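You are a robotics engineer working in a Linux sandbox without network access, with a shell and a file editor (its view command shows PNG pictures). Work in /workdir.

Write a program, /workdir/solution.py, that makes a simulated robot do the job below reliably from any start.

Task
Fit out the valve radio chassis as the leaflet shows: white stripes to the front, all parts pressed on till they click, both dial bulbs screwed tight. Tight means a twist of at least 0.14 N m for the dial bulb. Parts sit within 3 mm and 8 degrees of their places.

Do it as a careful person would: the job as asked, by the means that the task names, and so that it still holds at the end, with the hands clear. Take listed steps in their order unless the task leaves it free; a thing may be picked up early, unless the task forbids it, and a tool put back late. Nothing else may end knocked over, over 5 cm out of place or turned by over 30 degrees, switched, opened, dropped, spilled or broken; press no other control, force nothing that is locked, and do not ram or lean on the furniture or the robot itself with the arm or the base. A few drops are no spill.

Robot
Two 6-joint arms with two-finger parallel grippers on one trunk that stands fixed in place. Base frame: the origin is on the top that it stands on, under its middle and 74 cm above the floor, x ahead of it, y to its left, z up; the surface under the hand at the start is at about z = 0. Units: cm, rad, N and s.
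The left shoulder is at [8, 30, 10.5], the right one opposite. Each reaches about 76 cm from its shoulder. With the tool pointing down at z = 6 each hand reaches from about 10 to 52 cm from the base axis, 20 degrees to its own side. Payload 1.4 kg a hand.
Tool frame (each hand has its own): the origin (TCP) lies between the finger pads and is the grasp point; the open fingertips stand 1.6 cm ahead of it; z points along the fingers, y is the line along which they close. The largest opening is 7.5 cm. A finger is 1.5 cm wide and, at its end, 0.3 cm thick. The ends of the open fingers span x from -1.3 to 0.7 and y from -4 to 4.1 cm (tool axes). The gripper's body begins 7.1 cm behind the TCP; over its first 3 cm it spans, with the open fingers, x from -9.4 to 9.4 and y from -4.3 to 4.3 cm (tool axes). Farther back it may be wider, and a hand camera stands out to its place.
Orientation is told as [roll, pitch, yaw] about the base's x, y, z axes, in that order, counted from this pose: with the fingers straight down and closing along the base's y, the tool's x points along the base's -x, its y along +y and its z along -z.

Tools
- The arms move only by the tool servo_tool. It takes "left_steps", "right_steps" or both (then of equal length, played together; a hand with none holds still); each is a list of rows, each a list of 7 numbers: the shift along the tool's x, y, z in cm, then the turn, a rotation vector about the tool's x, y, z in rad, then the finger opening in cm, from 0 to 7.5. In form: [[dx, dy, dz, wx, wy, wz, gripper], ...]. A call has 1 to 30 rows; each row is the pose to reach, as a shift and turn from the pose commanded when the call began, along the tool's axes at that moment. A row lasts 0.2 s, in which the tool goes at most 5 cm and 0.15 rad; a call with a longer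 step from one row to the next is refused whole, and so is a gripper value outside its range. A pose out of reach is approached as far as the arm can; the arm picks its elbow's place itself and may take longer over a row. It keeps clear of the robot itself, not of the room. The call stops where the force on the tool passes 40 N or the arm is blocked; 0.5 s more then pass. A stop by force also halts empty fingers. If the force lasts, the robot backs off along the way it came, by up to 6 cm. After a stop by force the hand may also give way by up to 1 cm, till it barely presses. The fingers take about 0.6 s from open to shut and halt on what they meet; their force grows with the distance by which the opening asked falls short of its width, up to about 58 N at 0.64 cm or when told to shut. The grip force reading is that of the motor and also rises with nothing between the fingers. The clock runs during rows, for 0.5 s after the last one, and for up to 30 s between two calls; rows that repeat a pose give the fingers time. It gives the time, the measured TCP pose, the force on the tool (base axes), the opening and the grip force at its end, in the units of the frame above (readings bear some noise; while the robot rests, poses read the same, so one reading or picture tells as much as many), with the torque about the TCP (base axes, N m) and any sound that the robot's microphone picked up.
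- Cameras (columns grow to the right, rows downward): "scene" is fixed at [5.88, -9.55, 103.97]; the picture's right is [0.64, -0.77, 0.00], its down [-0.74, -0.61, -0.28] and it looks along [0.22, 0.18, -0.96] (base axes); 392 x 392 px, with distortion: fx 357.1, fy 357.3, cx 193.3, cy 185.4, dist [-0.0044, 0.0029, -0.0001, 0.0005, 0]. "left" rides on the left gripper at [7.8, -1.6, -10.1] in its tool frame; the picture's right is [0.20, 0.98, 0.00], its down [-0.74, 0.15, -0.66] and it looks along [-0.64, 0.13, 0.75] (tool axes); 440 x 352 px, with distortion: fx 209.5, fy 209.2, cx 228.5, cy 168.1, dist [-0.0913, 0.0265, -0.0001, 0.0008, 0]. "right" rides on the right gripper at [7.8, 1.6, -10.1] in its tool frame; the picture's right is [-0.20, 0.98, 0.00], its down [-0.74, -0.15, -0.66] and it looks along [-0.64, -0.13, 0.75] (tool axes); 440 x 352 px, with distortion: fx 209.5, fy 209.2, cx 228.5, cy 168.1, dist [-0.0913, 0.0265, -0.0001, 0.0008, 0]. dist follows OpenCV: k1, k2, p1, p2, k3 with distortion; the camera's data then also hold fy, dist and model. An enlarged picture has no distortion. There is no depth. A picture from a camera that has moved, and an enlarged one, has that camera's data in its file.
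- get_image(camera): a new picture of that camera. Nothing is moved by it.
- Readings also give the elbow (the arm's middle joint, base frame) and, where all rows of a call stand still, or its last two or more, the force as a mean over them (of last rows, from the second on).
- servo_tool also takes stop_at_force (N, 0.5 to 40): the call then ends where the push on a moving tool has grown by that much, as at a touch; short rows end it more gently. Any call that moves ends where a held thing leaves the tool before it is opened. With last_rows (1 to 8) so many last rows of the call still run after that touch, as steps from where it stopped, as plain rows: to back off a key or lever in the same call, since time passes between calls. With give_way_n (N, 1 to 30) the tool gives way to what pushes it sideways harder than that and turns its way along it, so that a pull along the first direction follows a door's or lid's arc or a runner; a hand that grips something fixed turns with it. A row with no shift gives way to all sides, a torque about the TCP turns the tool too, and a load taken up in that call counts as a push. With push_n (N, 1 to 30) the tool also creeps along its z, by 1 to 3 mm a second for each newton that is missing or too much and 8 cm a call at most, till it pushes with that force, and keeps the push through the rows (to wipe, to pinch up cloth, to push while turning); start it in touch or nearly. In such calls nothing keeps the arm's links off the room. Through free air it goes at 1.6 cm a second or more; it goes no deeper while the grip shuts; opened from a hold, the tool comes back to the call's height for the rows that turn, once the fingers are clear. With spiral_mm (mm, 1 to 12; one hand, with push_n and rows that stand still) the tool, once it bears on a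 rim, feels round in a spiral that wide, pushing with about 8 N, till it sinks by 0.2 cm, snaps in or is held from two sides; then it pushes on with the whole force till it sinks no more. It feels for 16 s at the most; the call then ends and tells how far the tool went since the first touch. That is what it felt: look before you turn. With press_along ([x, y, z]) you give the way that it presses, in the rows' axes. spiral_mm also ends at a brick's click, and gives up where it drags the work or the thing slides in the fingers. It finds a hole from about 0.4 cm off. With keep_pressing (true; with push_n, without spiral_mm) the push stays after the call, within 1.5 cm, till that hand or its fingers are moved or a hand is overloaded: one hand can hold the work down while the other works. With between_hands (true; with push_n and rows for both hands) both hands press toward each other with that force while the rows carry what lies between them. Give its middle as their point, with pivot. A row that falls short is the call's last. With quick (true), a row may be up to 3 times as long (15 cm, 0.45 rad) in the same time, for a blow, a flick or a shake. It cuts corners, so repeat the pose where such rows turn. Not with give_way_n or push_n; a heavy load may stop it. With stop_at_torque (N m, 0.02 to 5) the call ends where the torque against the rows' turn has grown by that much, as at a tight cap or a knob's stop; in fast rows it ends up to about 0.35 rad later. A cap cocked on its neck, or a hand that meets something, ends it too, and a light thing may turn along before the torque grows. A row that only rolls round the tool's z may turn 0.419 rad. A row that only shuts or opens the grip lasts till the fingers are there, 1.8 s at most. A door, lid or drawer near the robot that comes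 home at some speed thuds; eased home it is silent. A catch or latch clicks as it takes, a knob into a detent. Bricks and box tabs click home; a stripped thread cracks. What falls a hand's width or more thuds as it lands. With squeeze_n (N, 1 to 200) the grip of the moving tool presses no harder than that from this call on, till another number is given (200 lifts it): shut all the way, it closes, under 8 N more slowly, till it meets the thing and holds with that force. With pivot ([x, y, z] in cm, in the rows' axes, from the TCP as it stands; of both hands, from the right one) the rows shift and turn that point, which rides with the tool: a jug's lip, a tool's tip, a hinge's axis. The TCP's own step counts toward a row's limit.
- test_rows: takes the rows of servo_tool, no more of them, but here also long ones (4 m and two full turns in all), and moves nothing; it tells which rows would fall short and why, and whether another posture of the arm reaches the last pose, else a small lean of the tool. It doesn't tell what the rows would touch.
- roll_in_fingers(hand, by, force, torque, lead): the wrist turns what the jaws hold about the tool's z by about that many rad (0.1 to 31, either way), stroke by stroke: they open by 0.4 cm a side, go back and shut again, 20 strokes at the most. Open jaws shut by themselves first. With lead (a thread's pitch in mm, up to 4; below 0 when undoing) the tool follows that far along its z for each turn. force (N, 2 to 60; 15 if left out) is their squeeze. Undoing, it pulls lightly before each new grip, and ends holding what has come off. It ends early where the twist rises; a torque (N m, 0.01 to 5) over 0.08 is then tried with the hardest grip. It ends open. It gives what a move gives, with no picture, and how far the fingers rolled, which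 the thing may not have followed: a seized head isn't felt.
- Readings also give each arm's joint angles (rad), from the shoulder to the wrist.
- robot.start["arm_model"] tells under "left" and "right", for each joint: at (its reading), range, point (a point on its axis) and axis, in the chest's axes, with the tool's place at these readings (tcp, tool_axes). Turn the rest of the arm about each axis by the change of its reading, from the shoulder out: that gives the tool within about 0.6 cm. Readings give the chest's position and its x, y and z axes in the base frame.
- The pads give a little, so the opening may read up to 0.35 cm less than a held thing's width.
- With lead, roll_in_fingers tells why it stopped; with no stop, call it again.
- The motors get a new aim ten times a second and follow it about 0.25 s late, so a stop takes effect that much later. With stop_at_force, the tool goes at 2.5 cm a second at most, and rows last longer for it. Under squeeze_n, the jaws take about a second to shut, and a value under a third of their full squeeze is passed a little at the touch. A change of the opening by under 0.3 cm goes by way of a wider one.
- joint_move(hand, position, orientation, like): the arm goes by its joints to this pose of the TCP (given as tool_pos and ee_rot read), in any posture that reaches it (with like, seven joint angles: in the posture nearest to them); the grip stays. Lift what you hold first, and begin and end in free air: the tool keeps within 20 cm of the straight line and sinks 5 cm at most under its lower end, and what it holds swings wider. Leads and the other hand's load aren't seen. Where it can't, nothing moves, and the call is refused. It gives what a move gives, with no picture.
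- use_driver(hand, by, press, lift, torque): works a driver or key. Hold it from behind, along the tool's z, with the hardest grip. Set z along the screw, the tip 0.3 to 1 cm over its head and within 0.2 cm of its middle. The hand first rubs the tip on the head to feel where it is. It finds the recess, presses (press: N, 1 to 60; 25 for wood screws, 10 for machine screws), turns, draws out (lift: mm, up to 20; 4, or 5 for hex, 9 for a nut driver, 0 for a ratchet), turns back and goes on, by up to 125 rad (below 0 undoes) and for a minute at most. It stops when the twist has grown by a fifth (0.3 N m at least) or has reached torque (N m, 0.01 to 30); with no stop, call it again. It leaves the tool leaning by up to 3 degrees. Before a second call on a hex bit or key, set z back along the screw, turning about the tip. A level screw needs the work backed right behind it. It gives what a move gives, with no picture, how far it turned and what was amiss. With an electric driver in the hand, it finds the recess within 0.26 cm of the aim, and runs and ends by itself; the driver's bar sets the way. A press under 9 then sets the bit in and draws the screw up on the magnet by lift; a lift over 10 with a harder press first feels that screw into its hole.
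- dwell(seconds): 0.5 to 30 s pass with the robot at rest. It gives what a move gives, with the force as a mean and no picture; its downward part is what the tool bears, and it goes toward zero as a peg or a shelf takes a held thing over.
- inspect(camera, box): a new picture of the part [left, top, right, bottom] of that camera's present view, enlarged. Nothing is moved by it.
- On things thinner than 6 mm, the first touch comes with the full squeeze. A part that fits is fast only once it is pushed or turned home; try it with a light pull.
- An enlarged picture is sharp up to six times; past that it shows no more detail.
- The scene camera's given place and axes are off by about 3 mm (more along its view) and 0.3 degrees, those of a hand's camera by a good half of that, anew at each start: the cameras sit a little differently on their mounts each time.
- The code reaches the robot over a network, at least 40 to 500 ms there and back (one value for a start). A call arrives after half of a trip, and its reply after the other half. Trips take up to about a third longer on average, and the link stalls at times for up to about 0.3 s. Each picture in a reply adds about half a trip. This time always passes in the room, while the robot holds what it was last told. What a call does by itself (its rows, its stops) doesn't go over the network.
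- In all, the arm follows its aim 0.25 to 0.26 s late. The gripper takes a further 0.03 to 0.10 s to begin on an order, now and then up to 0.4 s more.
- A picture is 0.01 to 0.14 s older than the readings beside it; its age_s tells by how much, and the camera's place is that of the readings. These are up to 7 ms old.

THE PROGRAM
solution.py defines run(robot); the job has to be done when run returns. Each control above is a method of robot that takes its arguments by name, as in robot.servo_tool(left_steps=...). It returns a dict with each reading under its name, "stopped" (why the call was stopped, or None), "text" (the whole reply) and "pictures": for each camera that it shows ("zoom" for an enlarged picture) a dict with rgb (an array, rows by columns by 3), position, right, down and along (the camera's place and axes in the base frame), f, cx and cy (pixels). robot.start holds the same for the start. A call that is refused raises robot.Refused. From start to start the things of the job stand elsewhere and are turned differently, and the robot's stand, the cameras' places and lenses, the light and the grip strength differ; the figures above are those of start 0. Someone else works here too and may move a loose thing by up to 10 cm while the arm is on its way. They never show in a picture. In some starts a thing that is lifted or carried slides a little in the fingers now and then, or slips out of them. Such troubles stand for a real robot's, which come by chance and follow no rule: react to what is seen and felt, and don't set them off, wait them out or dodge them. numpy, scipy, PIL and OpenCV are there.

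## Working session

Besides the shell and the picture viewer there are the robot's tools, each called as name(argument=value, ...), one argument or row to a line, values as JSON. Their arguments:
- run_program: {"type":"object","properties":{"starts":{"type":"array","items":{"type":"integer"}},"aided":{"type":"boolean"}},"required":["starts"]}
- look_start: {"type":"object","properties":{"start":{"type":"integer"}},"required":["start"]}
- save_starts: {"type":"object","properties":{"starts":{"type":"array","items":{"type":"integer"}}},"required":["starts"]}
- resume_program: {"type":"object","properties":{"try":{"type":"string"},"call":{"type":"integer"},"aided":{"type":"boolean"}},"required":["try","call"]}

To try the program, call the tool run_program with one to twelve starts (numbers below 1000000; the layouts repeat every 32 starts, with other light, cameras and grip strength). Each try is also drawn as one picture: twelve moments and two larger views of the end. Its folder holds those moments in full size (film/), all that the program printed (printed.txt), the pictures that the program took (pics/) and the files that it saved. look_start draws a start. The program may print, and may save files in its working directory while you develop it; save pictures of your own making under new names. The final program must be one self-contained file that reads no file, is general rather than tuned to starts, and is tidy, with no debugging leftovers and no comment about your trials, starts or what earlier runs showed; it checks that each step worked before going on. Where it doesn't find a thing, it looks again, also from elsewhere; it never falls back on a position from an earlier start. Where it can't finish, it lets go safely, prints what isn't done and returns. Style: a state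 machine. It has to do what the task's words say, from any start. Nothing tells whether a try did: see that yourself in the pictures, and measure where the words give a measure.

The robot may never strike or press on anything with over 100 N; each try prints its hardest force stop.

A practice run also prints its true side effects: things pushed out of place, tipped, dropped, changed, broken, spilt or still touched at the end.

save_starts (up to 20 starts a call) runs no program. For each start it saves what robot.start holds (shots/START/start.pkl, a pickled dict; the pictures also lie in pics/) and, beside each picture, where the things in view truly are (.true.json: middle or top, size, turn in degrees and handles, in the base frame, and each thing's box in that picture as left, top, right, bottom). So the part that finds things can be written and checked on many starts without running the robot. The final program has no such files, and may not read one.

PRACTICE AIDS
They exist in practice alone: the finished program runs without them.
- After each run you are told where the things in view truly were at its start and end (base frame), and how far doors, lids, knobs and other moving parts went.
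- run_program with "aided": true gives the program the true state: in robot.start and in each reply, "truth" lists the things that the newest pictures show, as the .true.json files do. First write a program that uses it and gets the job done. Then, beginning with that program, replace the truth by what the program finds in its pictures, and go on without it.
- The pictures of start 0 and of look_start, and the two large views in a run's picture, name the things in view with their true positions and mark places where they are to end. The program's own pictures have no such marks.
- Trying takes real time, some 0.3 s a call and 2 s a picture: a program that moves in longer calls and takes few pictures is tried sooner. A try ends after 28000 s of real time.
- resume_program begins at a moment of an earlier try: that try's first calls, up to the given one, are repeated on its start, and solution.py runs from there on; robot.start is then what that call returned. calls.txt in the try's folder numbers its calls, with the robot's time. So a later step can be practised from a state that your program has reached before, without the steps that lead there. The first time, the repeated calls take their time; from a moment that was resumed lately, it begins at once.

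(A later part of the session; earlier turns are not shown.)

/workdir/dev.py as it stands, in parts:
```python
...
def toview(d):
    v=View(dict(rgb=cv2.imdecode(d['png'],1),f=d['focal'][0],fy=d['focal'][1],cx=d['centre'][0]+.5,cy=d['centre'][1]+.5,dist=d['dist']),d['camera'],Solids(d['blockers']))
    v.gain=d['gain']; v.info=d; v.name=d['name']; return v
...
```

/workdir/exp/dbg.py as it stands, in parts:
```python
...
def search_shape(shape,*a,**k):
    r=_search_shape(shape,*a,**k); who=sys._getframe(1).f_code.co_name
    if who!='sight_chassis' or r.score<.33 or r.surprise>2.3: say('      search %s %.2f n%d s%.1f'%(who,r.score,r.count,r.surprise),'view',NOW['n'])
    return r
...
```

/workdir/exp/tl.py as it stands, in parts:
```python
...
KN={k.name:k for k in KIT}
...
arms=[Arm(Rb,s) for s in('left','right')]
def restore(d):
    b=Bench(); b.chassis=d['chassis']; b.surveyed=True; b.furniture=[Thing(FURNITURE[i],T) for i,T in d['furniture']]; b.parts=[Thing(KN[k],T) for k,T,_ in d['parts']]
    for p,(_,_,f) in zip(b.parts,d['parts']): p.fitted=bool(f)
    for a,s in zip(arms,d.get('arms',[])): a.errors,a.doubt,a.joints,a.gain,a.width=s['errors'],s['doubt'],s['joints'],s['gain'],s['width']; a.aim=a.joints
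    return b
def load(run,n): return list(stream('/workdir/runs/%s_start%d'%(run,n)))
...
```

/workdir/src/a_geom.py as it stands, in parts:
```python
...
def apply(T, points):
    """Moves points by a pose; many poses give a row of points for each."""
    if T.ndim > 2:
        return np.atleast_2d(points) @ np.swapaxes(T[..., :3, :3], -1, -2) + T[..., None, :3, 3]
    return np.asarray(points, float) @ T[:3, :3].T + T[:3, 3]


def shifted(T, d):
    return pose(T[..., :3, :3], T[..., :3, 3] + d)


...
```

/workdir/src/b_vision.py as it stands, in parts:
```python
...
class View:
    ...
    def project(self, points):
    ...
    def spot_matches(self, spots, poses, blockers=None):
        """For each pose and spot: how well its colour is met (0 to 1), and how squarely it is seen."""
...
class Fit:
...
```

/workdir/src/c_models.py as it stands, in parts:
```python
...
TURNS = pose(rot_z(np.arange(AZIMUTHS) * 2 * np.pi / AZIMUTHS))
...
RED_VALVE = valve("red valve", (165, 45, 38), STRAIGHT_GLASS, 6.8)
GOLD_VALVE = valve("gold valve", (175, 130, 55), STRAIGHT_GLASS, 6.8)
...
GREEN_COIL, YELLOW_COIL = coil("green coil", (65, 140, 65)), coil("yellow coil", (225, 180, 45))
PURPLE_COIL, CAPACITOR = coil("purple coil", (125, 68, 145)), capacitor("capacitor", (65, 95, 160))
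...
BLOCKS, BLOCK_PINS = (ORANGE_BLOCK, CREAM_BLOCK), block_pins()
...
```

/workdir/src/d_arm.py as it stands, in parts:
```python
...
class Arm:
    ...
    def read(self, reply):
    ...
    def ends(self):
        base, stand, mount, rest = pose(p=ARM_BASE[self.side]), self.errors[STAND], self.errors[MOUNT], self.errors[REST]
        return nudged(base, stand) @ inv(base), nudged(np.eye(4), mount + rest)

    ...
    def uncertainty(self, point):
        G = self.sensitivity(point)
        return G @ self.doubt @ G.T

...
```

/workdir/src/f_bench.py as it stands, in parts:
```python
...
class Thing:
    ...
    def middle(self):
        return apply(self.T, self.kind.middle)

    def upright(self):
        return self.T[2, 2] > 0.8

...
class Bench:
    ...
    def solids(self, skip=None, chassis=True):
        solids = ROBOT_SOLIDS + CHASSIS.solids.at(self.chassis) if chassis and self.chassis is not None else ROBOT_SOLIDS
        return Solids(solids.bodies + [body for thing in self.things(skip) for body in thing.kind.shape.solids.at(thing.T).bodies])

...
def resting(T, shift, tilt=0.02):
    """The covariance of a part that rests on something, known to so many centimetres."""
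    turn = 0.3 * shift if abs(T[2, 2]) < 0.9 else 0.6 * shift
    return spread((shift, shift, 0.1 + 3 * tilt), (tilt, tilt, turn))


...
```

```bash
cd /workdir && cat src/c_models.py; cat exp/tl.py
```

```text
# ---------------------------------------------------------------- the kit
PLATE, BAKELITE, CHARCOAL, WHITE, BLACK = (135, 138, 130), (70, 45, 36), (48, 46, 42), (230, 225, 215), (14, 12, 10)
FORMER, METAL, BRASS, VALVE_BASE = (150, 95, 50), (185, 185, 178), (190, 150, 50), (40, 37, 35)
ORANGE, PAPER, RUST = (232, 122, 55), (232, 220, 198), (125, 68, 35)
PINS = ((0.98, 0), (0, 0.8), (0, -0.8), (-0.65, 0))
BOARD_TOP, DECK, SOCKET_TOP, HOLDER_TOP, TRANSFORMER_TOP = 2.0, 4.22, 5.92, 5.82, 8.77
BACK_ROW, MIDDLE_ROW, FRONT_ROW = 7.2, 0.4, -7.3


def block_at(low, high):
    """A box as the arm's planning knows it: pose, half sizes and whether it is round."""
    low, high = np.array(low, float), np.array(high, float)
    return pose(p=(low + high) / 2), (high - low) / 2, False


def post_at(x, y, radius, bottom, top):
    return pose(p=(x, y, (bottom + top) / 2)), np.array([radius, radius, (top - bottom) / 2]), True


def placed(bulk, T):
    return [(T @ P, half, is_round) for P, half, is_round in bulk]


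def chassis_model():
    s, bulk = Shape(), [block_at((-10.5, -16.5, 0), (10.5, 16.5, DECK)), block_at((4.9, -16.0, 0), (10.0, -10.0, 8.85))]
    s.box((-10.37, -16.4, 0), (10.37, 16.4, DECK), None, 0.25, foot=False)
    s.box((5.04, -15.83, DECK), (9.76, -10.15, TRANSFORMER_TOP), CHARCOAL, 0.5, foot=False)
    labels = [(4.35, 13.5, (200, 200, 195)), (4.35, 7.2, (62, 85, 135)), (4.35, 1.0, (62, 85, 135)), (4.35, -5.6, (70, 70, 66)),
              (-2.45, 14.0, (70, 130, 80)), (-2.45, 8.4, (180, 70, 62)), (-2.45, 2.8, (200, 160, 55)),
              (-2.45, -2.8, (180, 70, 62)), (-2.45, -8.4, (115, 75, 135)), (-2.45, -14.0, (175, 135, 70)),
              (-9.25, 14.0, (205, 115, 70)), (-9.25, -14.0, (220, 205, 160))]
    for x, y, colour in labels:
        s.label(x, y, DECK, 0.9, 1.4, colour, PLATE, 1.5)
    sockets = [(BACK_ROW, 13.5, False), (BACK_ROW, -5.6, False)] + [(MIDDLE_ROW, 14 - 5.6 * k, k % 2 == 0) for k in range(6)]
    for x, y, ringed in sockets:
        r, z = 1.74 if ringed else 1.89, SOCKET_TOP
        if ringed:
            s.lathe(x, y, [(1.95, DECK, None, None), (1.95, 5.07, None, None)], 0.5)
        s.lathe(x, y, [(r, 5.07 if ringed else DECK, BAKELITE, False), (r, z, BAKELITE, False)])
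        for dx, dy in PINS:
            s.disc(x + dx, y + dy, z, 0.29, BLACK, BAKELITE, 0.5)
        s.patch([(x - r, y - 0.17, z), (x - 1.09, y - 0.17, z), (x - 1.09, y + 0.17, z), (x - r, y + 0.17, z)],
                WHITE, BAKELITE, sides=(0, 1, 2))
        bulk.append(post_at(x, y, 1.9, DECK, z))
    for y in (7.2, 1.0):
        s.lathe(BACK_ROW, y, [(1.67, DECK, CHARCOAL, False), (1.67, SOCKET_TOP, CHARCOAL, False)])
        s.disc(BACK_ROW, y, SOCKET_TOP, 0.48, BLACK, CHARCOAL, 0.5)
        bulk.append(post_at(BACK_ROW, y, 1.7, DECK, SOCKET_TOP))
    for side in (1, -1):
        low, high = (FRONT_ROW - 1.0, 14 * side - 1.8, DECK), (FRONT_ROW + 1.0, 14 * side + 1.8, SOCKET_TOP)
        s.box(low, high, CHARCOAL)
        for dy in (0.95, -0.95):
            s.disc(FRONT_ROW, 14 * side + dy, SOCKET_TOP, 0.32, BLACK, CHARCOAL, 0.5)
        s.lathe(FRONT_ROW, 9.6 * side, [(0.83, DECK, None, None), (0.83, HOLDER_TOP, None, True)])
        s.disc(FRONT_ROW, 9.6 * side, HOLDER_TOP, 0.5, None, None)
        bulk += [block_at(low, high), post_at(FRONT_ROW, 9.6 * side, 0.8, DECK, HOLDER_TOP)]
    for y in (4.9, 0, -4.9):
        s.lathe(FRONT_ROW, y, [(0.28, 4.7, BRASS, None), (0.28, 5.6, BRASS, False)], sides=16)
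        bulk += [post_at(FRONT_ROW, y, 0.3, DECK, 5.7), post_at(FRONT_ROW, y, 0.7, DECK, 4.6)]
    return s.done(), bulk


CHASSIS, CHASSIS_BULK = chassis_model()


class Furniture:
    """Something that stands by the chassis, about at `usual`. `top` is the half size and height of a flat top."""

    def __init__(self, name, shape, bulk, usual, top=None):
        self.name, self.shape, self.bulk, self.usual, self.top = name, shape.done(), bulk, pose(p=usual), top


def add_ground(s, length, width, z, colour):
    """Spots just inside the edge of an oblong top, and on the mat just outside it."""
    edge = circle(32) / np.abs(circle(32)).max(1, keepdims=True)
    s.tint(edge * (length - 0.6, width - 0.6, 0) + z * EZ, EZ, colour)
    s.tint(edge * (length + 1.0, width + 1.0, 0), EZ, MAT)


def plank(name, usual, holes):
    s = Shape()
    s.box((-15.88, -6.62, 0), (15.88, 6.62, BOARD_TOP - 0.04), WOOD)
    for radius, places in holes.items():
        for x, y in places:
            s.disc(x, y, BOARD_TOP, radius, CHARCOAL, WOOD)
    add_ground(s, 15.9, 6.7, BOARD_TOP, WOOD)
    return Furniture(name, s, [block_at((-16, -6.7, 0), (16, 6.7, BOARD_TOP))], usual, (16, 6.7, BOARD_TOP))


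def tray(usual):
    s, a, b, z = Shape(), 8.0, 6.5, 2.5
    s.patch([(a, 0.8 - b, z), (a, b - 0.8, z), (a - 0.8, b, z), (0.8 - a, b, z), (-a, b - 0.8, z), (-a, 0.8 - b, z),
             (0.8 - a, -b, z), (a - 0.8, -b, z)], ORANGE, MAT)
    s.bodies.append(box_planes((-a, -b, 0), (a, b, z)))
    add_ground(s, a, b, z, ORANGE)
    walls = [block_at((-a, y - 0.3, 0), (a, y + 0.3, z)) for y in (0.3 - b, b - 0.3)]
    return Furniture("tray", s, walls + [block_at((x - 0.3, -b, 0), (x + 0.3, b, z)) for x in (0.3 - a, a - 0.3)], usual)


def speaker_basket(usual):
    s = Shape()
    s.lathe(0, 0, [(4.6, 0, RUST, False), (4.6, 0.25, RUST, False), (2.13, 2.6, RUST, None), (2.13, 4.13, RUST, True)])
    s.lid(1.5, 4.13, RUST)
    s.tint(4.2 * circle(12) + 0.5 * EZ, EZ, RUST)
    s.tint(5.3 * circle(12), EZ, MAT)
    return Furniture("speaker basket", s, [post_at(0, 0, r, 0, z) for r, z in ((4.6, 1.0), (3.7, 2.0), (2.6, 4.2))], usual)


def leaflet(usual):
    s, lean = Shape(), pose(rot_y(0.525))
    s.patch(apply(lean, [(0, 21.1, 0.5), (0, -21.1, 0.5), (0, -21.1, 30.6), (0, 21.1, 30.6)]), PAPER, None)
    s.bodies += [box_planes((0.05, -21.1, 0), (0.5, 21.1, 30.6)) @ inv(lean), box_planes((1.0, -21.1, 0), (15, 21.1, 0.5))]
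    rim = [(0, y, 1.0) for y in range(-20, 21, 4)] + [(0, y, z) for y in (-20.6, 20.6) for z in range(2, 20, 3)]
    s.tint(apply(lean, rim), -lean[:3, 0], PAPER)
    s.tint([(-0.6, y, 0) for y in range(-20, 21, 4)] + [(x, y, 0) for y in (-22, 22) for x in range(0, 12, 2)], EZ, MAT)
    return Furniture("leaflet", s, placed([block_at((-0.05, -21.2, 0), (13, 21.2, 30.8))], lean), usual)


COIL_HOLES, BLOCK_HOLES, BULB_HOLES = [(12.8, 3.5), (12.8, -3.5), (6.4, 3.5)], [(0, 3.5), (0, -3.5)], [(-6.4, 3.5), (-6.4, -3.5)]
VALVE_HOLES, CAPACITOR_HOLES = [(6.4, 3.5)] + BLOCK_HOLES + BULB_HOLES, [(12.8, -3.5), (6.4, -3.5)]
BOARD = plank("board", (5.0, -25.6, 0), {1.15: COIL_HOLES, 0.55: BULB_HOLES, 0.27: [(x, y + d) for x, y in BLOCK_HOLES for d in (0.95, -0.95)]})
RACK = plank("rack", (4.0, 26.0, 0), {1.15: VALVE_HOLES, 0.5: CAPACITOR_HOLES})
FURNITURE = [leaflet((23.5, 0, 0)), leaflet((23.9, -61.0, 0)), BOARD, RACK, tray((-1.5, -42.5, 0)), speaker_basket((14.6, -42.6, 0))]


# ---------------------------------------------------------------- the parts
# A part's origin is the middle of its body's underside; z runs up its axis and -x through its stripe.
AZIMUTHS = 24
TURNS = pose(rot_z(np.arange(AZIMUTHS) * 2 * np.pi / AZIMUTHS))
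LYING, BLOCK_FLIP = rot_y(np.pi / 2), pose(rot(np.pi * EX), 1.94 * EZ)


class Kind:
    """A kind of part: how it looks, how it may lie, and where it may be held.

    Going to its seat, it is among other things from `rise` above it, has to be well aligned from `entry` above it,
    and is pressed on with `push` at the most.
    """

    def __init__(self, name, shape, colour, middle, profile, tail, heights, backs, turns=AZIMUTHS, stripe=None):
        self.name, self.shape, self.colour, self.middle = name, shape.done(), colour, np.array([0, 0, middle])
        self.radius, self.top, self.tail = max(r for r, _ in profile), profile[-1][1], tail
        self.heights, self.backs, self.turns = heights, backs, turns
        self.entry, self.rise, self.lift, self.push = tail, tail, max(tail + 0.4, 1.3), 24
        self.stripe = None if stripe is None else np.array(stripe, float)
        self.bulk = [post_at(0, 0, r, low, high) for (r, high), low in zip(profile, [-tail] + [z for _, z in profile])]
        levels = np.linspace(self.radius - tail, self.top - self.radius, 4)
        self.balls = np.array([(0, 0, z, self.radius) for z in levels])
        self.widths = np.full(AZIMUTHS, 2 * self.radius)
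        self.lying, self.erect = pose(LYING, self.radius * EZ), pose(p=[tail * EZ])
        self.stands, self.holes = True, (None, [])
        self.pinches = [((0, 0, z), EY, 2 * self.radius) for z in np.linspace(0.2, 0.8, 5) * self.top]

    def rests(self, upright):
        """How it stands or lies on a level, turned every way that looks different, its middle over the origin."""
        poses = self.erect if upright else TURNS @ self.lying
        return shifted(poses, -apply(poses, self.middle)[:, 0] * (1, 1, 0))


def add_pins(s, places, radius, length, weight=1.0):
    for x, y in places:
        s.lathe(x, y, [(radius - 0.08, -length, None, False), (radius, 0.15 - length, None, None), (radius, 0, None, None)], weight, 16)


def valve(name, colour, glass, height):
    s = Shape()
    s.lathe(0, 0, [(1.525, 0, VALVE_BASE, False), (1.525, 2.15, VALVE_BASE, True)])
    s.lathe(0, 0, [(r, z, colour, False if k else None) for k, (r, z) in enumerate(glass)])
    s.patch([(-1.55, 0.18, 0.07), (-1.55, -0.18, 0.07), (-1.55, -0.18, 2.05), (-1.55, 0.18, 2.05)], WHITE, VALVE_BASE, 2.0)
    add_pins(s, PINS, 0.16, 1.5)
    radii, levels = np.array(glass).T
    s.band(1.525, [1.0], VALVE_BASE)
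    for z in (4.0, 6.0, 7.5):
        s.band(np.interp(z, levels, radii), [z], colour or (115, 112, 98))
    s.lid(0.7, levels[-1] - 0.2, colour or (115, 112, 98))
    profile = [(1.1, 0), (1.6, 3.0), (radii.max(), levels[-1] - 1.0), (1.35, levels[-1])]
    stripe = [(-1.55, 0, z, -1, 0, 0) for z in (0.45, 1.05, 1.65)]
    kind = Kind(name, s, colour or VALVE_BASE, 6.0 if colour else 1.0, profile, 1.5, [height], [0, 0.5], 1, stripe)
    kind.stands, kind.holes = False, (RACK, VALVE_HOLES)
    return kind


def coil(name, colour):
    s = Shape()
    s.lathe(0, 0, [(1.48, 0, FORMER, True), (1.48, 1.45, colour, None), (1.55, 1.5, colour, True), (1.55, 3.95, colour, True),
                   (1.48, 4.0, FORMER, None), (1.48, 4.5, FORMER, False), (1.38, 4.58, FORMER, False)])
    s.disc(0, 0, 4.6, 1.33, colour, FORMER)
    s.patch([(-1.42, -0.165, 4.62), (-0.47, -0.165, 4.62), (-0.47, 0.165, 4.62), (-1.42, 0.165, 4.62)], WHITE, colour, 2.0, (0, 1, 2))
    s.patch([(-1.5, 0.165, 0.07), (-1.5, -0.165, 0.07), (-1.5, -0.165, 1.4), (-1.5, 0.165, 1.4)], WHITE, FORMER, 1.0, (1, 3))
    add_pins(s, PINS, 0.16, 1.5)
    s.band(1.55, [2.0, 3.4], colour)
    s.band(1.48, [0.6], FORMER)
    s.lid(0.8, 4.6, colour)
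    return Kind(name, s, colour, 3.0, [(1.1, 0), (1.55, 4.6)], 1.5, [3.2], [0, 0.5], 1, [(x, 0, 4.62, 0, 0, 1) for x in (-0.8, -1.0, -1.2)])


def capacitor(name, colour):
    s = Shape()
    s.lathe(0, 0, [(1.39, 0, None, True), (1.39, 0.47, None, None), (1.5, 0.52, METAL, True), (1.5, 1.4, colour, True),
                   (1.5, 6.0, METAL, True), (1.5, 6.65, None, False), (1.35, 6.8, None, True)])
    add_pins(s, [(0, 0)], 0.4, 1.5)
    s.band(1.5, [1.9, 3.7, 5.5], colour)
    s.band(1.5, [0.9], METAL)
    s.band(0.4, [-0.8], METAL)
    s.lid(0.8, 6.8, WHITE)
    kind = Kind(name, s, colour, 3.7, [(0.4, 0), (1.5, 6.8)], 1.5, [4.2, 5.4], [0, 0.5])
    kind.stands, kind.holes = False, (RACK, CAPACITOR_HOLES)
    return kind


def can(name):
    s = Shape()
    s.lathe(0, 0, [(2.2, 0, None, False), (2.2, 7.0, None, True), (2.02, 7.2, None, True)])
    s.lid(0.7, 7.2, WHITE)
    s.lid(1.8, 7.2, WHITE)
    s.band(2.2, [5.5], (150, 145, 130))
    kind = Kind(name, s, WHITE, 7.2, [(2.2, 7.2)], 0, [6.3], [0, 0.5])
    kind.entry, kind.rise, kind.push = 0.9, 6.3, 12
    return kind


def knob(name, colour, radius):
    s = Shape()
    s.lathe(0, 0, [(radius, 0, colour, False), (radius, 1.68, colour, False), (radius - 0.19, 1.9, colour, True)])
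    s.band(radius, [0.9], colour)
    s.lid(0.7 * radius, 1.9, colour)
    kind = Kind(name, s, colour, 1.2, [(radius, 1.9)], 0, [1.0], [0.9, 1.15])
    kind.entry, kind.rise, kind.push = 1.05, 1.05, 12
    kind.balls = np.c_[(radius - 0.8) * circle(6) + 0.95 * EZ, np.full(6, 0.95)]
    return kind


def bulb(name, colour):
    s = Shape()
    s.lathe(0, 0, [(0.46, -0.9, None, False), (0.46, 0, None, None)], sides=16)
    s.lathe(0, 0, [(0.45, 0, None, False), (0.75, 0.45, None, False), (0.75, 1.6, None, False), (0.55, 2.08, None, False),
                   (0.2, 2.3, None, False)])
    s.band(0.75, [1.2], colour)
    s.lid(0.4, 2.15, colour)
    s.band(0.46, [-0.5], BRASS)
    kind = Kind(name, s, colour, 1.2, [(0.46, 0), (0.75, 2.3)], 0.9, [1.3], [0.8, 1.0, 1.2])
    kind.stands, kind.holes, kind.entry = False, (BOARD, BULB_HOLES), 0.72
    return kind


def block(name, colour):
    s = Shape()
    s.rounded_box((-0.8, -1.6, 0), (0.8, 1.6, 1.94), 0.21, colour)
    add_pins(s, [(0, 0.95), (0, -0.95)], 0.19, 1.5, 0.5)
    for y in (0.95, -0.95):
        s.disc(0, y, 1.95, 0.19, BRASS, colour)
    s.tint([(0, y, z) for y in (0.95, -0.95) for z in (-0.6, -1.1)], EX, METAL)
    s.tint([(0, y, z) for y in (0.95, -0.95) for z in (-0.6, -1.1)], -EX, METAL)
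    for side in (1, -1):
        s.tint([(0.8 * side, y, z) for y in (-1.1, 0, 1.1) for z in (0.45, 1.45)], side * EX, colour)
        s.tint([(0, 1.6 * side, z) for z in (0.5, 1.4)], side * EY, colour)
        s.tint([(0, y, 0.95 + 0.95 * side) for y in (-0.4, 0.4)], side * EZ, colour)
    kind = Kind(name, s, colour, 0.95, [(1.8, 1.9)], 1.5, [0.8, 1.0], [0.95, 1.15, 1.35, 1.55], 2)
    kind.bulk = [block_at((-0.8, -1.6, 0), (0.8, 1.6, 1.9)), block_at((-0.2, -1.16, -1.5), (0.2, 1.16, 0))]
    kind.balls = np.array([(0, y, z, r) for y in (-0.96, 0.96) for z, r in ((0.95, 1.05), (-1.2, 0.3))])
    kind.widths, kind.lying, kind.stands = np.array([3.2, 1.6, 3.2, 1.6]), pose(LYING, 0.8 * EZ), False
    kind.pinches = [((0, 0, z), EY, 3.2) for z in (0.25, 0.7, 1.2, 1.65)] + [((0, y, 0.23), EZ, 3.35) for y in (0.95, -0.95)]
    kind.holes = BOARD, BLOCK_HOLES
    kind.erect = np.concatenate([TURNS[:12] @ BLOCK_FLIP, TURNS @ pose(rot(np.pi / 2 * EX), 1.6 * EZ)])
    return kind


def block_pins():
    s = Shape()
    add_pins(s, [(0, 0.95), (0, -0.95)], 0.19, 1.5)
    s.bodies.append(box_planes((-0.8, -1.6, 0), (0.8, 1.6, 1.94)))
    return s.done()


STRAIGHT_GLASS = ((1.44, 2.15), (1.70, 3.2), (1.70, 7.55), (1.14, 8.62), (0.37, 9.0))
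RED_VALVE = valve("red valve", (165, 45, 38), STRAIGHT_GLASS, 6.8)
GOLD_VALVE = valve("gold valve", (175, 130, 55), STRAIGHT_GLASS, 6.8)
BLACK_VALVE = valve("black valve", (52, 49, 46), ((1.41, 2.15), (1.45, 3.2), (2.1, 6.65), (2.06, 7.7), (1.43, 8.97), (0.43, 9.4)), 7.4)
CLEAR_VALVE = valve("clear valve", None, ((1.4, 2.15), (1.5, 3.25), (2.05, 6.0), (1.95, 6.8), (1.36, 8.26), (1.34, 9.15), (0.5, 9.9)), 6.6)
GREEN_COIL, YELLOW_COIL = coil("green coil", (65, 140, 65)), coil("yellow coil", (225, 180, 45))
PURPLE_COIL, CAPACITOR = coil("purple coil", (125, 68, 145)), capacitor("capacitor", (65, 95, 160))
BROWN_KNOB, BLACK_KNOB = knob("brown knob", (72, 46, 36), 1.28), knob("black knob", (50, 48, 45), 1.88)
ORANGE_BLOCK, CREAM_BLOCK = block("orange block", ORANGE), block("cream block", (240, 230, 190))
BLOCKS, BLOCK_PINS = (ORANGE_BLOCK, CREAM_BLOCK), block_pins()
LOOKALIKES = (RED_VALVE, GOLD_VALVE, GREEN_COIL, YELLOW_COIL, PURPLE_COIL) + BLOCKS
CAN, BULB = can("screening can"), bulb("dial bulb", (218, 202, 160))

# The leaflet's steps: each part's kind and where its origin goes on the chassis. Low parts come before tall neighbours.
STEPS = [[(BULB, (FRONT_ROW, 9.6, 6.0)), (BULB, (FRONT_ROW, -9.6, 6.0)),
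          (BROWN_KNOB, (FRONT_ROW, 4.9, 4.8)), (BROWN_KNOB, (FRONT_ROW, -4.9, 4.8)), (BLACK_KNOB, (FRONT_ROW, 0, 4.8)),
          (ORANGE_BLOCK, (FRONT_ROW, 14.0, SOCKET_TOP)), (CREAM_BLOCK, (FRONT_ROW, -14.0, SOCKET_TOP))],
         [(CAPACITOR, (BACK_ROW, 1.0, SOCKET_TOP)), (CAPACITOR, (BACK_ROW, 7.2, SOCKET_TOP)),
          (PURPLE_COIL, (MIDDLE_ROW, -8.4, SOCKET_TOP)), (YELLOW_COIL, (MIDDLE_ROW, 2.8, SOCKET_TOP)),
          (GREEN_COIL, (MIDDLE_ROW, 14.0, SOCKET_TOP)),
          (BLACK_VALVE, (BACK_ROW, -5.6, SOCKET_TOP)), (CLEAR_VALVE, (BACK_ROW, 13.5, SOCKET_TOP))],
         [(CAN, (MIDDLE_ROW, -8.4, DECK)), (CAN, (MIDDLE_ROW, 2.8, DECK)), (CAN, (MIDDLE_ROW, 14.0, DECK)),
          (GOLD_VALVE, (MIDDLE_ROW, -14.0, SOCKET_TOP)), (RED_VALVE, (MIDDLE_ROW, -2.8, SOCKET_TOP)),
          (RED_VALVE, (MIDDLE_ROW, 8.4, SOCKET_TOP))]]
KIT = [kind for step in STEPS for kind, _ in step]
KINDS = list(dict.fromkeys(KIT))
# How a kit is laid out: where on which plank a kind may be, and on which levels it may stand (True) or lie (False).
LIES = [(0.0, False), (BOARD_TOP, False)]
USUAL = {**{kind: (*kind.holes, []) for kind in (RED_VALVE, GOLD_VALVE, BLACK_VALVE, CLEAR_VALVE, BULB)},
         **{kind: (*kind.holes, LIES) for kind in (CAPACITOR, ORANGE_BLOCK, CREAM_BLOCK)},
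         **{kind: (BOARD, COIL_HOLES, LIES + [(0.0, True), (BOARD_TOP, True)]) for kind in (PURPLE_COIL, YELLOW_COIL, GREEN_COIL)},
         **{kind: (None, [], [(BOARD_TOP, True)]) for kind in (BLACK_KNOB, BROWN_KNOB)},
         CAN: (RACK, [(12.8, 3.5), (-12.8, 3.5), (-12.8, -3.5)], [(BOARD_TOP, True)])}
exec(open('/workdir/dev.py').read()); load_src()
KN={k.name:k for k in KIT}
class Rb: start=pickle.load(open('/workdir/shots/0/start.pkl','rb'))
arms=[Arm(Rb,s) for s in('left','right')]
def restore(d):
    b=Bench(); b.chassis=d['chassis']; b.surveyed=True; b.furniture=[Thing(FURNITURE[i],T) for i,T in d['furniture']]; b.parts=[Thing(KN[k],T) for k,T,_ in d['parts']]
    for p,(_,_,f) in zip(b.parts,d['parts']): p.fitted=bool(f)
    for a,s in zip(arms,d.get('arms',[])): a.errors,a.doubt,a.joints,a.gain,a.width=s['errors'],s['doubt'],s['joints'],s['gain'],s['width']; a.aim=a.joints
    return b
def load(run,n): return list(stream('/workdir/runs/%s_start%d'%(run,n)))
def snap(L,call): return restore([d for d in L if d['name']=='snap' and d['call']<=call][-1])
def view(L,n): return toview([d for d in L if d.get('n')==n and 'png' in d][0])
def callpath(L,c):
    C=[d for d in L if d['name']=='call']; k=[i for i,d in enumerate(C) if d['call']==c][0]; d=C[k]
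    side=[s for s in('left','right') if s+'_steps' in d['kw']][0]; rows=np.array(d['kw'][side+'_steps'])
    T=pose_from_reading(side,C[k-1]['r'])@pose(rot(rows[:,3:6]),rows[:,:3]); return arms[side=='right'],inverse(side,T)[0],rows[:,6],d
def tilt(T): return np.degrees([np.arctan2(T[1,0],T[0,0]),np.arccos(np.clip(T[2,2],-1,1))]).round(0)
NAMES=['f%d'%(i//2) for i in range(2*len(FINGER_BALLS))]+['body%d'%i for i in range(len(BODY_BALLS))]+['cam%d'%i for i in range(3)]+['yawm','wrist','f25','f50','f75','elbow','guard']
def save(ims,c=2,path='/workdir/tmp/s.png'):
    h,w=ims[0].shape[:2]; ims=[cv2.resize(i,(w,h)) for i in ims]
    while len(ims)%c: ims.append(ims[0]*0)
    cv2.imwrite(path,np.vstack([np.hstack(ims[i:i+c]) for i in range(0,len(ims),c)]))
```

```bash
cd /workdir && cat src/b_vision.py | sed -n 150,417p
```

```text
        local = self.points(index, along)[0]
        seen = view.shows(apply(T, local), 4, blockers)
        seen[seen] = ~self.solids.hide(eye, local[seen])
        index, along = index[seen], along[seen]
        tones = np.where(crease[index, None], e[index, 18:21], np.where(first[index, None] > 0, e[index, 12:15], e[index, 15:18]))
        return index, along, tones, np.maximum(e[index, 22], 1.0)

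    def points(self, index, along):
        a, b = self.edges[index, 0:3], self.edges[index, 3:6]
        return a + along[:, None] * (b - a), unit(b - a)


def box_planes(low, high):
    return np.vstack([np.c_[np.eye(3), -np.array(high, float)], np.c_[-np.eye(3), np.array(low, float)]])


# ---------------------------------------------------------------- pictures
MAT, WOOD = (130, 143, 121), (215, 168, 112)


PALETTE = np.stack(np.meshgrid(*[np.arange(1.5, 256, 4, dtype=np.float32)] * 3, indexing="ij"), -1).reshape(-1, 3)


def colour_density(colour):
    """How likely each shade of the palette is on a surface of this colour: in shadow, in the light, or glossy."""
    colour, density = np.array(colour, float), 0.0
    for share, light, gloss in ((0.35, 0.5, 0), (0.45, 0.95, 0), (0.2, 0.85, 50)):
        mean = np.minimum(light * colour + gloss, 248)
        covariance = 0.16 ** 2 * np.outer(colour, colour) + (9 + 0.5 * gloss) ** 2 + (2.5 + mean.max() / 50) ** 2 * np.eye(3)
        root = np.linalg.inv(np.linalg.cholesky(covariance)).astype(np.float32)
        off = (PALETTE - mean.astype(np.float32)) @ root.T
        density = density + share * np.linalg.det(root) * (1 + np.einsum("ij,ij->i", off, off) / 8) ** -5.5
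    return density


GROUNDS = {colour: colour_density(colour) for colour in (MAT, WOOD)}


@lru_cache(None)
def likeness(colour):
    """For each shade of the palette: how much it speaks for this colour rather than for the ground, from 0 to 1."""
    own = colour_density(colour)
    return (own / (own + 6e-6 + 0.5 * sum(density for other, density in GROUNDS.items() if other != colour))).astype(np.float32)


def shades(pixels):
    r, g, b = np.moveaxis(np.minimum(pixels, 255).astype(np.int32) >> 2, -1, 0)
    return r << 12 | g << 6 | b


def sample(image, pixels):
    pixels = np.asarray(pixels, np.float32)
    return cv2.remap(image, pixels[..., 0], pixels[..., 1], cv2.INTER_LINEAR, borderMode=cv2.BORDER_REPLICATE)


class View:
    """A picture with its lens, the place of its camera and what is known to block its sight."""

    def __init__(self, picture, camera=None, blockers=Solids()):
        self.rgb = np.asarray(picture["rgb"], np.uint8)
        self.size = np.array(self.rgb.shape[1::-1])
        self.focal = np.array([picture["f"], picture.get("fy", picture["f"])])
        self.centre = np.array([picture["cx"], picture["cy"]]) - 0.5
        self.dist = np.array(picture.get("dist", np.zeros(5)), float)
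        if camera is None:
            u, _, v = np.linalg.svd(np.array([picture["right"], picture["down"], picture["along"]]).T)
            camera = pose(u @ v, picture["position"])
        self.camera, self.blockers = camera, blockers
        self.gain = np.ones(3, np.float32)
        self.slopes = self.maps = self.shades = None

    def project(self, points):
        local = (points - self.camera[:3, 3]) @ self.camera[:3, :3]
        flat = local[..., :2] / np.maximum(local[..., 2:], 0.1)
        if self.dist.any():
            k1, k2, p1, p2, k3 = self.dist
            x, y = flat[..., :1], flat[..., 1:]
            r2 = np.minimum(x * x + y * y, 3.0)
            flat = flat * (1 + r2 * (k1 + r2 * (k2 + r2 * k3))) + np.concatenate(
                [2 * p1 * x * y + p2 * (r2 + 2 * x * x), p1 * (r2 + 2 * y * y) + 2 * p2 * x * y], -1)
        return flat * self.focal + self.centre, local[..., 2]

    def shows(self, points, margin=4, blockers=Solids()):
        pixels, depth = self.project(points)
        seen = (depth > 1.5) & (pixels > margin).all(1) & (pixels < self.size - 1 - margin).all(1)
        seen[seen] = ~(self.blockers + blockers).hide(self.camera[:3, 3], points[seen])
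        return seen

    def rays(self, pixels):
        flat = (np.array(pixels, float).reshape(-1, 2) - self.centre) / self.focal
        if self.dist.any():
            flat = cv2.undistortPoints(flat[:, None], np.eye(3), self.dist)[:, 0]
        return unit(np.c_[flat, np.ones(len(flat))]) @ self.camera[:3, :3].T

    def on_level(self, pixels, z):
        rays, eye = self.rays(pixels), self.camera[:3, 3]
        return eye + rays * ((z - eye[2]) / np.minimum(rays[:, 2], -0.02))[:, None]

    def paint(self, colour, where=slice(None)):
        """How much the pixels look like this colour."""
        if self.shades is None:
            self.shades = shades(cv2.GaussianBlur(self.rgb.astype(np.float32), (0, 0), 0.8) * self.gain)
        return likeness(tuple(int(c) for c in colour))[self.shades[where]]

    def facing(self, spots, poses):
        eyes = apply(inv(poses), self.camera[:3, 3])
        return (unit(eyes - spots[:, :3]) * spots[:, 3:6]).sum(-1)

    def spot_matches(self, spots, poses, blockers=None):
        """For each pose and spot: how well its colour is met (0 to 1), and how squarely it is seen."""
        points, facing = apply(poses, spots[:, :3]), self.facing(spots, poses)
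        pixels, depth = self.project(points)
        seen = (facing > 0.2) & (depth > 1.5) & (pixels > 0).all(-1) & (pixels < self.size - 1).all(-1)
        if blockers is not None:
            seen[seen] = self.shows(points[seen], 0, blockers)
        x, y = np.rint(np.where(seen[..., None], pixels, 0)).astype(int).transpose(2, 0, 1)
        matches = np.zeros(seen.shape)
        for colour in np.unique(spots[:, 6:], axis=0):
            k = (spots[:, 6:] == colour).all(1)
            matches[:, k] = self.paint(colour, (y[:, k], x[:, k]))
        return matches, seen * facing

    def gradients(self):
        if self.slopes is None:
            smooth = cv2.GaussianBlur(self.rgb.astype(np.float32), (0, 0), 0.7)
            self.slopes = [cv2.Sobel(smooth, cv2.CV_32F, i, 1 - i, scale=1 / 8) for i in (1, 0)]
        return self.slopes

    def edge_maps(self):
        """How much each pixel looks like an edge, for eight directions."""
        if self.maps is None:
            gx, gy = self.gradients()
            xx, yy, xy = (gx * gx).sum(2), (gy * gy).sum(2), (gx * gy).sum(2)
            a = np.arange(8, dtype=np.float32)[:, None, None] * np.float32(np.pi / 8)
            c, s = np.cos(a), np.sin(a)
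            strength = np.sqrt(np.maximum(c * c * xx + 2 * c * s * xy + s * s * yy, 0))
            strength = np.maximum(strength - 1.5 * np.roll(strength, 4, 0) - 1.0, 0)
            self.maps = strength / (strength + 6)
        return self.maps

    def normals(self, points, tangents):
        """Pixels of edge points and the directions across the edges, towards their first faces."""
        pixels = self.project(points)[0]
        along = unit(self.project(points + 0.01 * tangents)[0] - pixels)
        return pixels, np.stack([along[:, 1], -along[:, 0]], 1)

    def nearest_edges(self, pixels, normals, tones, reach):
        """How far across each point the likeliest edge lies, and how clear it is (0 to 1)."""
        steps = np.arange(-int(reach) - 1, int(reach) + 2)
        where = pixels[:, None] + steps[None, :, None] * normals[:, None]
        gx, gy = (sample(g, where) for g in self.gradients())
        nx, ny = normals[:, None, :1], normals[:, None, 1:]
        across, lengthwise = gx * nx + gy * ny, gx * ny - gy * nx
        size = np.linalg.norm(across, axis=2)
        toned = np.linalg.norm(tones, axis=1)[:, None] > 0.1
        strength = np.where(toned, 0.3 * size + 0.7 * (across * unit(tones)[:, None]).sum(2), size)
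        clear = np.maximum(strength - 0.8 * np.linalg.norm(lengthwise, axis=2) - 0.7, 0)
        clear = (clear / (clear + 5))[:, 1:-1]
        before, here, after = strength[:, :-2], strength[:, 1:-1], strength[:, 2:]
        clear = clear * ((here >= before) & (here > after))
        best = np.argmax(clear * np.exp(-0.5 * (steps[1:-1] / (0.9 * reach)) ** 2), axis=1)
        pick = (np.arange(len(best)), best)
        bulge = np.maximum(2 * here[pick] - before[pick] - after[pick], 1e-6)
        return steps[1:-1][best] + np.clip((after[pick] - before[pick]) / (2 * bulge), -0.5, 0.5), clear[pick]


# ---------------------------------------------------------------- fitting shapes to pictures
def nudged(T, step):
    return pose(rot(step[3:]) @ T[:3, :3], T[:3, 3] + step[:3])


def difference(T, T0):
    return np.r_[T[:3, 3] - T0[:3, 3], rotvec(T[:3, :3] @ T0[:3, :3].T)]


def spread(shift, turn, axes=np.eye(3)):
    """The covariance of a pose whose shifts and turns along these axes have these standard deviations."""
    basis = np.kron(np.eye(2), axes)
    return basis @ np.diag(np.r_[np.ones(3) * shift, np.ones(3) * turn] ** 2) @ basis.T


def lever(arm):
    """How a pose error about one point reads at a point so far away."""
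    L = np.eye(6)
    L[:3, 3:] = np.cross(arm, np.eye(3))
    return L


class Fit:
    def __init__(self, T, information=np.zeros((6, 6)), score=0.0, count=0, surprise=0.0):
        self.T, self.information, self.score, self.count, self.surprise = T, information, score, count, surprise

    def merit(self):
        """The score, counting for less where few edges were in sight."""
        return self.score * np.sqrt(self.count)


def fit_shape(shape, T, views, prior, reaches=(8, 5, 3, 2), blockers=Solids(), mean=None, count=500):
    """Draws a shape's edges onto those of the pictures. The score tells what share of them was found."""
    mean = T if mean is None else mean
    stiffness = np.linalg.inv(prior)
    for reach in reaches:
        found, total, seen = [], 0.0, 0
        for view in views:
            index, along, tones, weights = shape.outline(view, T, blockers, count)
            if len(index):
                local, tangents = shape.points(index, along)
                pixels, normals = view.normals(apply(T, local), tangents @ T[:3, :3].T)
                offsets, clear = view.nearest_edges(pixels, normals, tones, reach)
                found.append((view, local, pixels + offsets[:, None] * normals, normals, clear * weights))
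                total, seen = total + weights.sum(), seen + len(index)
        if seen < 12:
            return Fit(T)
        for width in (max(0.6 * reach, 0.8), max(0.35 * reach, 0.6), max(0.2 * reach, 0.5)):
            information, pull, score = np.zeros((6, 6)), np.zeros(6), 0.0
            for view, local, targets, normals, weights in found:
                points = apply(T, local)
                pixels = view.project(points)[0]
                slope = ((view.project(points + 0.001 * np.eye(3)[:, None])[0] - pixels) * normals).sum(2).T * 1000
                rows = np.hstack([slope, np.cross(points - T[:3, 3], slope)])
                gaps = ((targets - pixels) * normals).sum(1)
                trust = weights / (1 + (gaps / width) ** 2) ** 2 / (6 * width ** 2)
                information += rows.T @ (rows * trust[:, None])
                pull += rows.T @ (trust * gaps)
                score += (weights * np.exp(-0.5 * (gaps / 0.9) ** 2)).sum()
            T = nudged(T, np.linalg.solve(information + stiffness, pull - stiffness @ difference(T, mean)))
    off = difference(T, mean)
    return Fit(T, information, score / total, seen, float(np.sqrt(off @ stiffness @ off)))


def best_shifts(shape, T, view, reach, blockers=Solids(), count=300, keep=1):
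    """The shifts in the picture, up to so many pixels, at which the shape's outline meets the most edges."""
    index, along, _, weights = shape.outline(view, T, blockers, count)
    if len(index) < 12:
        return []
    local, tangents = shape.points(index, along)
    pixels, normals = view.normals(apply(T, local), tangents @ T[:3, :3].T)
    direction = np.rint(np.arctan2(normals[:, 1], normals[:, 0]) * 8 / np.pi).astype(int) % 8
    maps, reach = view.edge_maps(), int(reach)
    total = np.zeros((2 * reach + 1, 2 * reach + 1), np.float32)
    for d, (x, y), weight in zip(direction, np.rint(pixels).astype(int), weights):
        x0, y0 = max(x - reach, 0), max(y - reach, 0)
        window = maps[d, y0:y + reach + 1, x0:x + reach + 1]
        top, left = y0 - y + reach, x0 - x + reach
        total[top:top + window.shape[0], left:left + window.shape[1]] += weight * window
    total = cv2.GaussianBlur(total / np.float32(weights.sum()), (0, 0), 1.0)
    ys, xs = np.nonzero(total >= cv2.dilate(total, np.ones((7, 7))))
    order = np.argsort(-total[ys, xs])[:keep]
    middle = pixels.mean(0)
    return [(float(total[y, x]), middle, middle + (x - reach, y - reach)) for y, x in zip(ys[order], xs[order])]


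def search_shape(shape, guesses, view, prior, reach, blockers=Solids(), mean=None, level=None, tries=3, count=500):
    """Fits a shape from the best of many guesses, each slid over the picture (on a level, if one is given)."""
    starts = []
    eye = view.camera[:3, 3]
    for T in guesses:
        for value, old, new in best_shifts(shape, T, view, reach, blockers, keep=2):
            if level is None:
                a, b = view.rays([old, new])
                turn = rot(np.cross(a, b))
                starts.append((value, pose(turn, eye - turn @ eye) @ T))
            else:
                a, b = view.on_level([old, new], level)
                starts.append((value, shifted(T, b - a)))
    starts.sort(key=lambda s: -s[0])
    fits = [fit_shape(shape, T, [view], prior, (6, 4, 3, 2), blockers, mean, count) for _, T in starts[:tries]]
    return max(fits, key=Fit.merit, default=Fit(guesses[0]))
```

```bash
cd /workdir && cat > exp/t97.py <<'E'
exec(open('/workdir/exp/tl.py').read())
TR={'clear valve':'clear glass valve','capacitor':'blue capacitor','brown knob':'brown fluted knob','black knob':'black fluted knob','orange block':'fuse plug','cream block':'voltage plug'}
cases=pickle.load(open('/workdir/tmp/insp_025.pk','rb'))
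GR=[(RED_VALVE,GOLD_VALVE),(GREEN_COIL,YELLOW_COIL,PURPLE_COIL),BLOCKS]
def col(kind,T,v,bl):
    m,w=v.spot_matches(kind.shape.spots,T[None],bl); return (m*w).sum()/(w.sum()+.3)
for c in cases:
    if not any(KN[c['name']] in g for g in GR): continue
    d=c['view']; v=toview(d); b=restore(c['snap']); kind=KN[c['name']]
    loose=[p for p in b.parts if not p.fitted]
    part=min(loose,key=lambda p:np.linalg.norm(v.project(p.ends().mean(0))[0]-v.size/2)+(200 if p.kind is not kind else 0)); kind=part.kind
    g=[g for g in GR if kind in g]
    if not g: continue
    arm=arms[d['side']=='right']; arm.joints=d['joints']; doubt=arm.uncertainty(part.T[:3,3]); bl=b.solids(part)
    reach=min(1.6*v.focal[0]/np.linalg.norm(part.middle()-v.camera[:3,3]),90)
    turned = shifted(np.roll(TURNS, 6, 0) @ shifted(part.T, -part.middle()), part.middle())
    same=[[part.T]] if part.upright() else np.split(turned,2)
    fit=max((search_shape(kind.shape,gg,v,doubt+resting(gg[0],.8),reach,bl,count=300) for gg in same),key=Fit.merit); e=fit.score
    own=col(kind,fit.T,v,bl); oth=max(col(k,fit.T,v,bl) for k in g[0] if k is not kind)
    tr=[np.linalg.norm(np.array(t.get('centre',[0,0,0]))[:2]-apply(fit.T,kind.middle)[:2]) for t in d['truth'] or [] if t['name']==TR.get(kind.name,kind.name)]
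    if own<.5 or e<.42 or oth>.2: print(c['start'],d['n'],kind.name,'up' if part.upright() else 'ly','edge %.2f own %.2f other %.2f'%(e,own,oth),'true %.1f'%min(tr,default=-1),c['next'])
E
time python exp/t97.py
```

```text
19 48 orange block ly edge 0.41 own 0.56 other 0.09 true -1.0 PLAN o
19 62 orange block up edge 0.64 own 0.14 other 0.00 true -1.0 PLAN o
19 75 cream block ly edge 0.64 own 0.71 other 0.26 true -1.0 PLAN c
19 79 cream block ly edge 0.63 own 0.82 other 0.31 true -1.0 PLAN c
19 103 yellow coil up edge 0.39 own 0.71 other 0.03 true 0.4 PLAN y
19 153 gold valve up edge 0.41 own 0.67 other 0.00 true 0.1 PLAN g
20 91 orange block ly edge 0.52 own 0.47 other 0.10 true -1.0 PLAN o
20 95 orange block ly edge 0.60 own 0.84 other 0.30 true -1.0 PLAN o
20 104 cream block ly edge 0.50 own 0.70 other 0.28 true -1.0 PLAN c
20 145 green coil up edge 0.34 own 0.89 other 0.09 true 0.3 PLAN g
21 61 orange block ly edge 0.53 own 0.37 other 0.53 true -1.0 PLAN o
21 67 orange block ly edge 0.47 own 0.47 other 0.20 true -1.0 PLAN o
21 82 orange block up edge 0.63 own 0.00 other 0.75 true -1.0 PLAN o
21 89 cream block ly edge 0.64 own 0.66 other 0.32 true -1.0 PLAN c
21 93 cream block ly edge 0.71 own 0.63 other 0.30 true -1.0 PLAN c
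21 98 cream block ly edge 0.56 own 0.37 other 0.33 true -1.0 PLAN c
21 109 cream block ly edge 0.70 own 0.82 other 0.31 true -1.0 PLAN c
21 115 cream block ly edge 0.57 own 0.50 other 0.32 true -1.0 PLAN c
21 120 cream block ly edge 0.54 own 0.28 other 0.21 true -1.0 PLAN c
21 122 cream block ly edge 0.51 own 0.78 other 0.26 true -1.0 PLAN c
21 126 cream block ly edge 0.66 own 0.79 other 0.30 true -1.0 PLAN c
22 51 orange block ly edge 0.48 own 0.63 other 0.21 true -1.0 PLAN o
22 60 cream block ly edge 0.52 own 0.37 other 0.29 true -1.0 PLAN c
22 64 cream block ly edge 0.64 own 0.57 other 0.28 true -1.0 PLAN c
22 69 cream block ly edge 0.52 own 0.39 other 0.29 true -1.0 PLAN c
22 74 cream block ly edge 0.50 own 0.73 other 0.25 true -1.0 PLAN c
22 79 cream block ly edge 0.61 own 0.54 other 0.33 true -1.0 PLAN c
22 82 cream block ly edge 0.51 own 0.72 other 0.25 true -1.0 PLAN c
22 87 cream block ly edge 0.59 own 0.83 other 0.29 true -1.0 PLAN c
22 92 cream block ly edge 0.78 own 0.72 other 0.31 true -1.0 PLAN c
22 96 cream block ly edge 0.50 own 0.45 other 0.29 true -1.0 PLAN c
22 101 cream block ly edge 0.59 own 0.45 other 0.02 true -1.0 PLAN c
22 106 cream block ly edge 0.48 own 0.40 other 0.31 true -1.0 PLAN c
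22 110 cream block ly edge 0.63 own 0.26 other 0.21 true -1.0 PLAN c
22 151 purple coil up edge 0.39 own 0.85 other 0.07 true 0.8 PLAN p
22 156 yellow coil ly edge 0.34 own 0.84 other 0.25 true 0.6 PLAN y
22 160 yellow coil up edge 0.55 own 0.14 other 0.00 true 1.0 PLAN y
22 167 green coil up edge 0.39 own 0.93 other 0.16 true 0.7 PLAN g
23 50 orange block ly edge 0.53 own 0.78 other 0.25 true -1.0 PLAN o
23 54 orange block ly edge 0.60 own 0.68 other 0.34 true -1.0 PLAN o
23 59 cream block ly edge 0.24 own 0.73 other 0.30 true -1.0 SEARCH
23 61 cream block ly edge 0.23 own 0.66 other 0.29 true -1.0 SEARCH
23 63 cream block ly edge 0.25 own 0.65 other 0.32 true -1.0 SEARCH
23 75 cream block ly edge 0.25 own 0.70 other 0.31 true -1.0 SEARCH
23 77 cream block ly edge 0.24 own 0.70 other 0.29 true -1.0 SEARCH
23 79 cream block ly edge 0.14 own 0.15 other 0.04 true -1.0 SEARCH
23 93 cream block up edge 0.58 own 0.30 other 0.00 true -1.0 PLAN c
24 52 orange block ly edge 0.62 own 0.85 other 0.29 true -1.0 PLAN o
24 66 orange block ly edge 0.59 own 0.65 other 0.28 true -1.0 PLAN o
24 71 cream block ly edge 0.55 own 0.89 other 0.30 true -1.0 PLAN c
24 75 cream block ly edge 0.53 own 0.49 other 0.37 true -1.0 PLAN c
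24 80 cream block ly edge 0.76 own 0.36 other 0.35 true -1.0 PLAN c
24 85 cream block ly edge 0.66 own 0.38 other 0.25 true -1.0 PLAN c
24 89 cream block ly edge 0.62 own 0.76 other 0.25 true -1.0 PLAN c
26 160 orange block ly edge 0.50 own 0.90 other 0.32 true -1.0 PLAN o
26 164 orange block ly edge 0.52 own 0.59 other 0.28 true -1.0 PLAN o
26 169 cream block ly edge 0.57 own 0.86 other 0.33 true -1.0 PLAN c
26 173 cream block ly edge 0.68 own 0.87 other 0.35 true -1.0 PLAN c
26 204 purple coil up edge 0.39 own 0.79 other 0.10 true 0.4 PLAN p
26 209 yellow coil up edge 0.02 own 0.01 other 0.01 true 4.6 SEARCH
26 211 yellow coil up edge 0.02 own 0.00 other 0.00 true 4.9 SEARCH
26 214 yellow coil up edge 0.23 own 0.53 other 0.02 true 0.9 PLAN y
26 219 green coil up edge 0.01 own 0.00 other 0.00 true 27.8 SEARCH
26 221 green coil up edge 0.01 own 0.00 other 0.01 true 27.5 SEARCH
26 229 green coil ly edge 0.34 own 0.00 other 0.00 true 2.1 PLAN g
26 231 green coil ly edge 0.18 own 0.57 other 0.00 true 1.5 PLAN g
26 233 green coil ly edge 0.38 own 0.64 other 0.16 true 1.8 PLAN g
26 237 green coil ly edge 0.28 own 0.84 other 0.22 true 1.9 PLAN g
27 49 orange block up edge 0.58 own 0.01 other 0.01 true -1.0 PLAN o
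27 60 cream block ly edge 0.73 own 0.85 other 0.31 true -1.0 PLAN c
28 48 orange block ly edge 0.59 own 0.52 other 0.22 true -1.0 PLAN o
28 51 orange block ly edge 0.10 own 0.09 other 0.11 true -1.0 SEARCH
28 53 orange block ly edge 0.06 own 0.04 other 0.05 true -1.0 SEARCH
28 57 orange block ly edge 0.51 own 0.56 other 0.32 true -1.0 PLAN o
28 66 cream block ly edge 0.60 own 0.80 other 0.34 true -1.0 PLAN c
28 70 cream block ly edge 0.58 own 0.75 other 0.29 true -1.0 PLAN c
28 73 cream block ly edge 0.62 own 0.33 other 0.30 true -1.0 PLAN c
28 78 cream block up edge 0.60 own 0.19 other 0.00 true -1.0 SEARCH
28 82 cream block up edge 0.66 own 0.03 other 0.00 true -1.0 SEARCH
29 48 orange block ly edge 0.55 own 0.48 other 0.32 true -1.0 PLAN o
29 57 orange block up edge 0.61 own 0.03 other 0.01 true -1.0 PLAN o
29 68 cream block ly edge 0.62 own 0.67 other 0.34 true -1.0 PLAN c
29 73 cream block ly edge 0.66 own 0.36 other 0.33 true -1.0 PLAN c
29 78 cream block ly edge 0.61 own 0.80 other 0.27 true -1.0 PLAN c
29 84 cream block ly edge 0.59 own 0.52 other 0.24 true -1.0 PLAN c
29 89 cream block ly edge 0.72 own 0.32 other 0.22 true -1.0 PLAN c
29 94 cream block ly edge 0.66 own 0.38 other 0.32 true -1.0 PLAN c
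29 103 cream block ly edge 0.51 own 0.47 other 0.08 true -1.0 PLAN c
30 58 orange block ly edge 0.62 own 0.79 other 0.35 true -1.0 PLAN o
30 64 orange block ly edge 0.56 own 0.67 other 0.36 true -1.0 PLAN o
30 75 orange block up edge 0.70 own 0.00 other 0.69 true -1.0 PLAN o
30 82 cream block ly edge 0.58 own 0.79 other 0.21 true -1.0 PLAN c
30 86 cream block ly edge 0.63 own 0.40 other 0.30 true -1.0 PLAN c
30 91 cream block ly edge 0.66 own 0.37 other 0.35 true -1.0 PLAN c
30 101 cream block ly edge 0.69 own 0.49 other 0.11 true -1.0 PLAN c
30 106 cream block ly edge 0.68 own 0.77 other 0.30 true -1.0 PLAN c
30 111 cream block ly edge 0.57 own 0.48 other 0.10 true -1.0 PLAN c
30 115 cream block ly edge 0.67 own 0.53 other 0.34 true -1.0 PLAN c
30 196 purple coil ly edge 0.14 own 0.90 other 0.30 true 3.2 PLAN p
30 198 purple coil ly edge 0.39 own 0.92 other 0.30 true 2.9 PLAN p
30 201 purple coil ly edge 0.33 own 0.85 other 0.19 true 2.6 PLAN p
30 205 purple coil ly edge 0.46 own 0.82 other 0.24 true 2.4 PLAN p
31 68 cream block ly edge 0.53 own 0.83 other 0.28 true -1.0 PLAN c
31 72 cream block ly edge 0.72 own 0.48 other 0.05 true -1.0 PLAN c
31 83 cream block ly edge 0.34 own 0.64 other 0.13 true -1.0 PLAN c
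31 86 cream block ly edge 0.54 own 0.40 other 0.09 true -1.0 PLAN c
31 90 cream block ly edge 0.45 own 0.73 other 0.32 true -1.0 PLAN c
31 97 cream block ly edge 0.50 own 0.32 other 0.30 true -1.0 PLAN c
real	1m55.153s
user	3m39.718s
sys	0m4.458s
```

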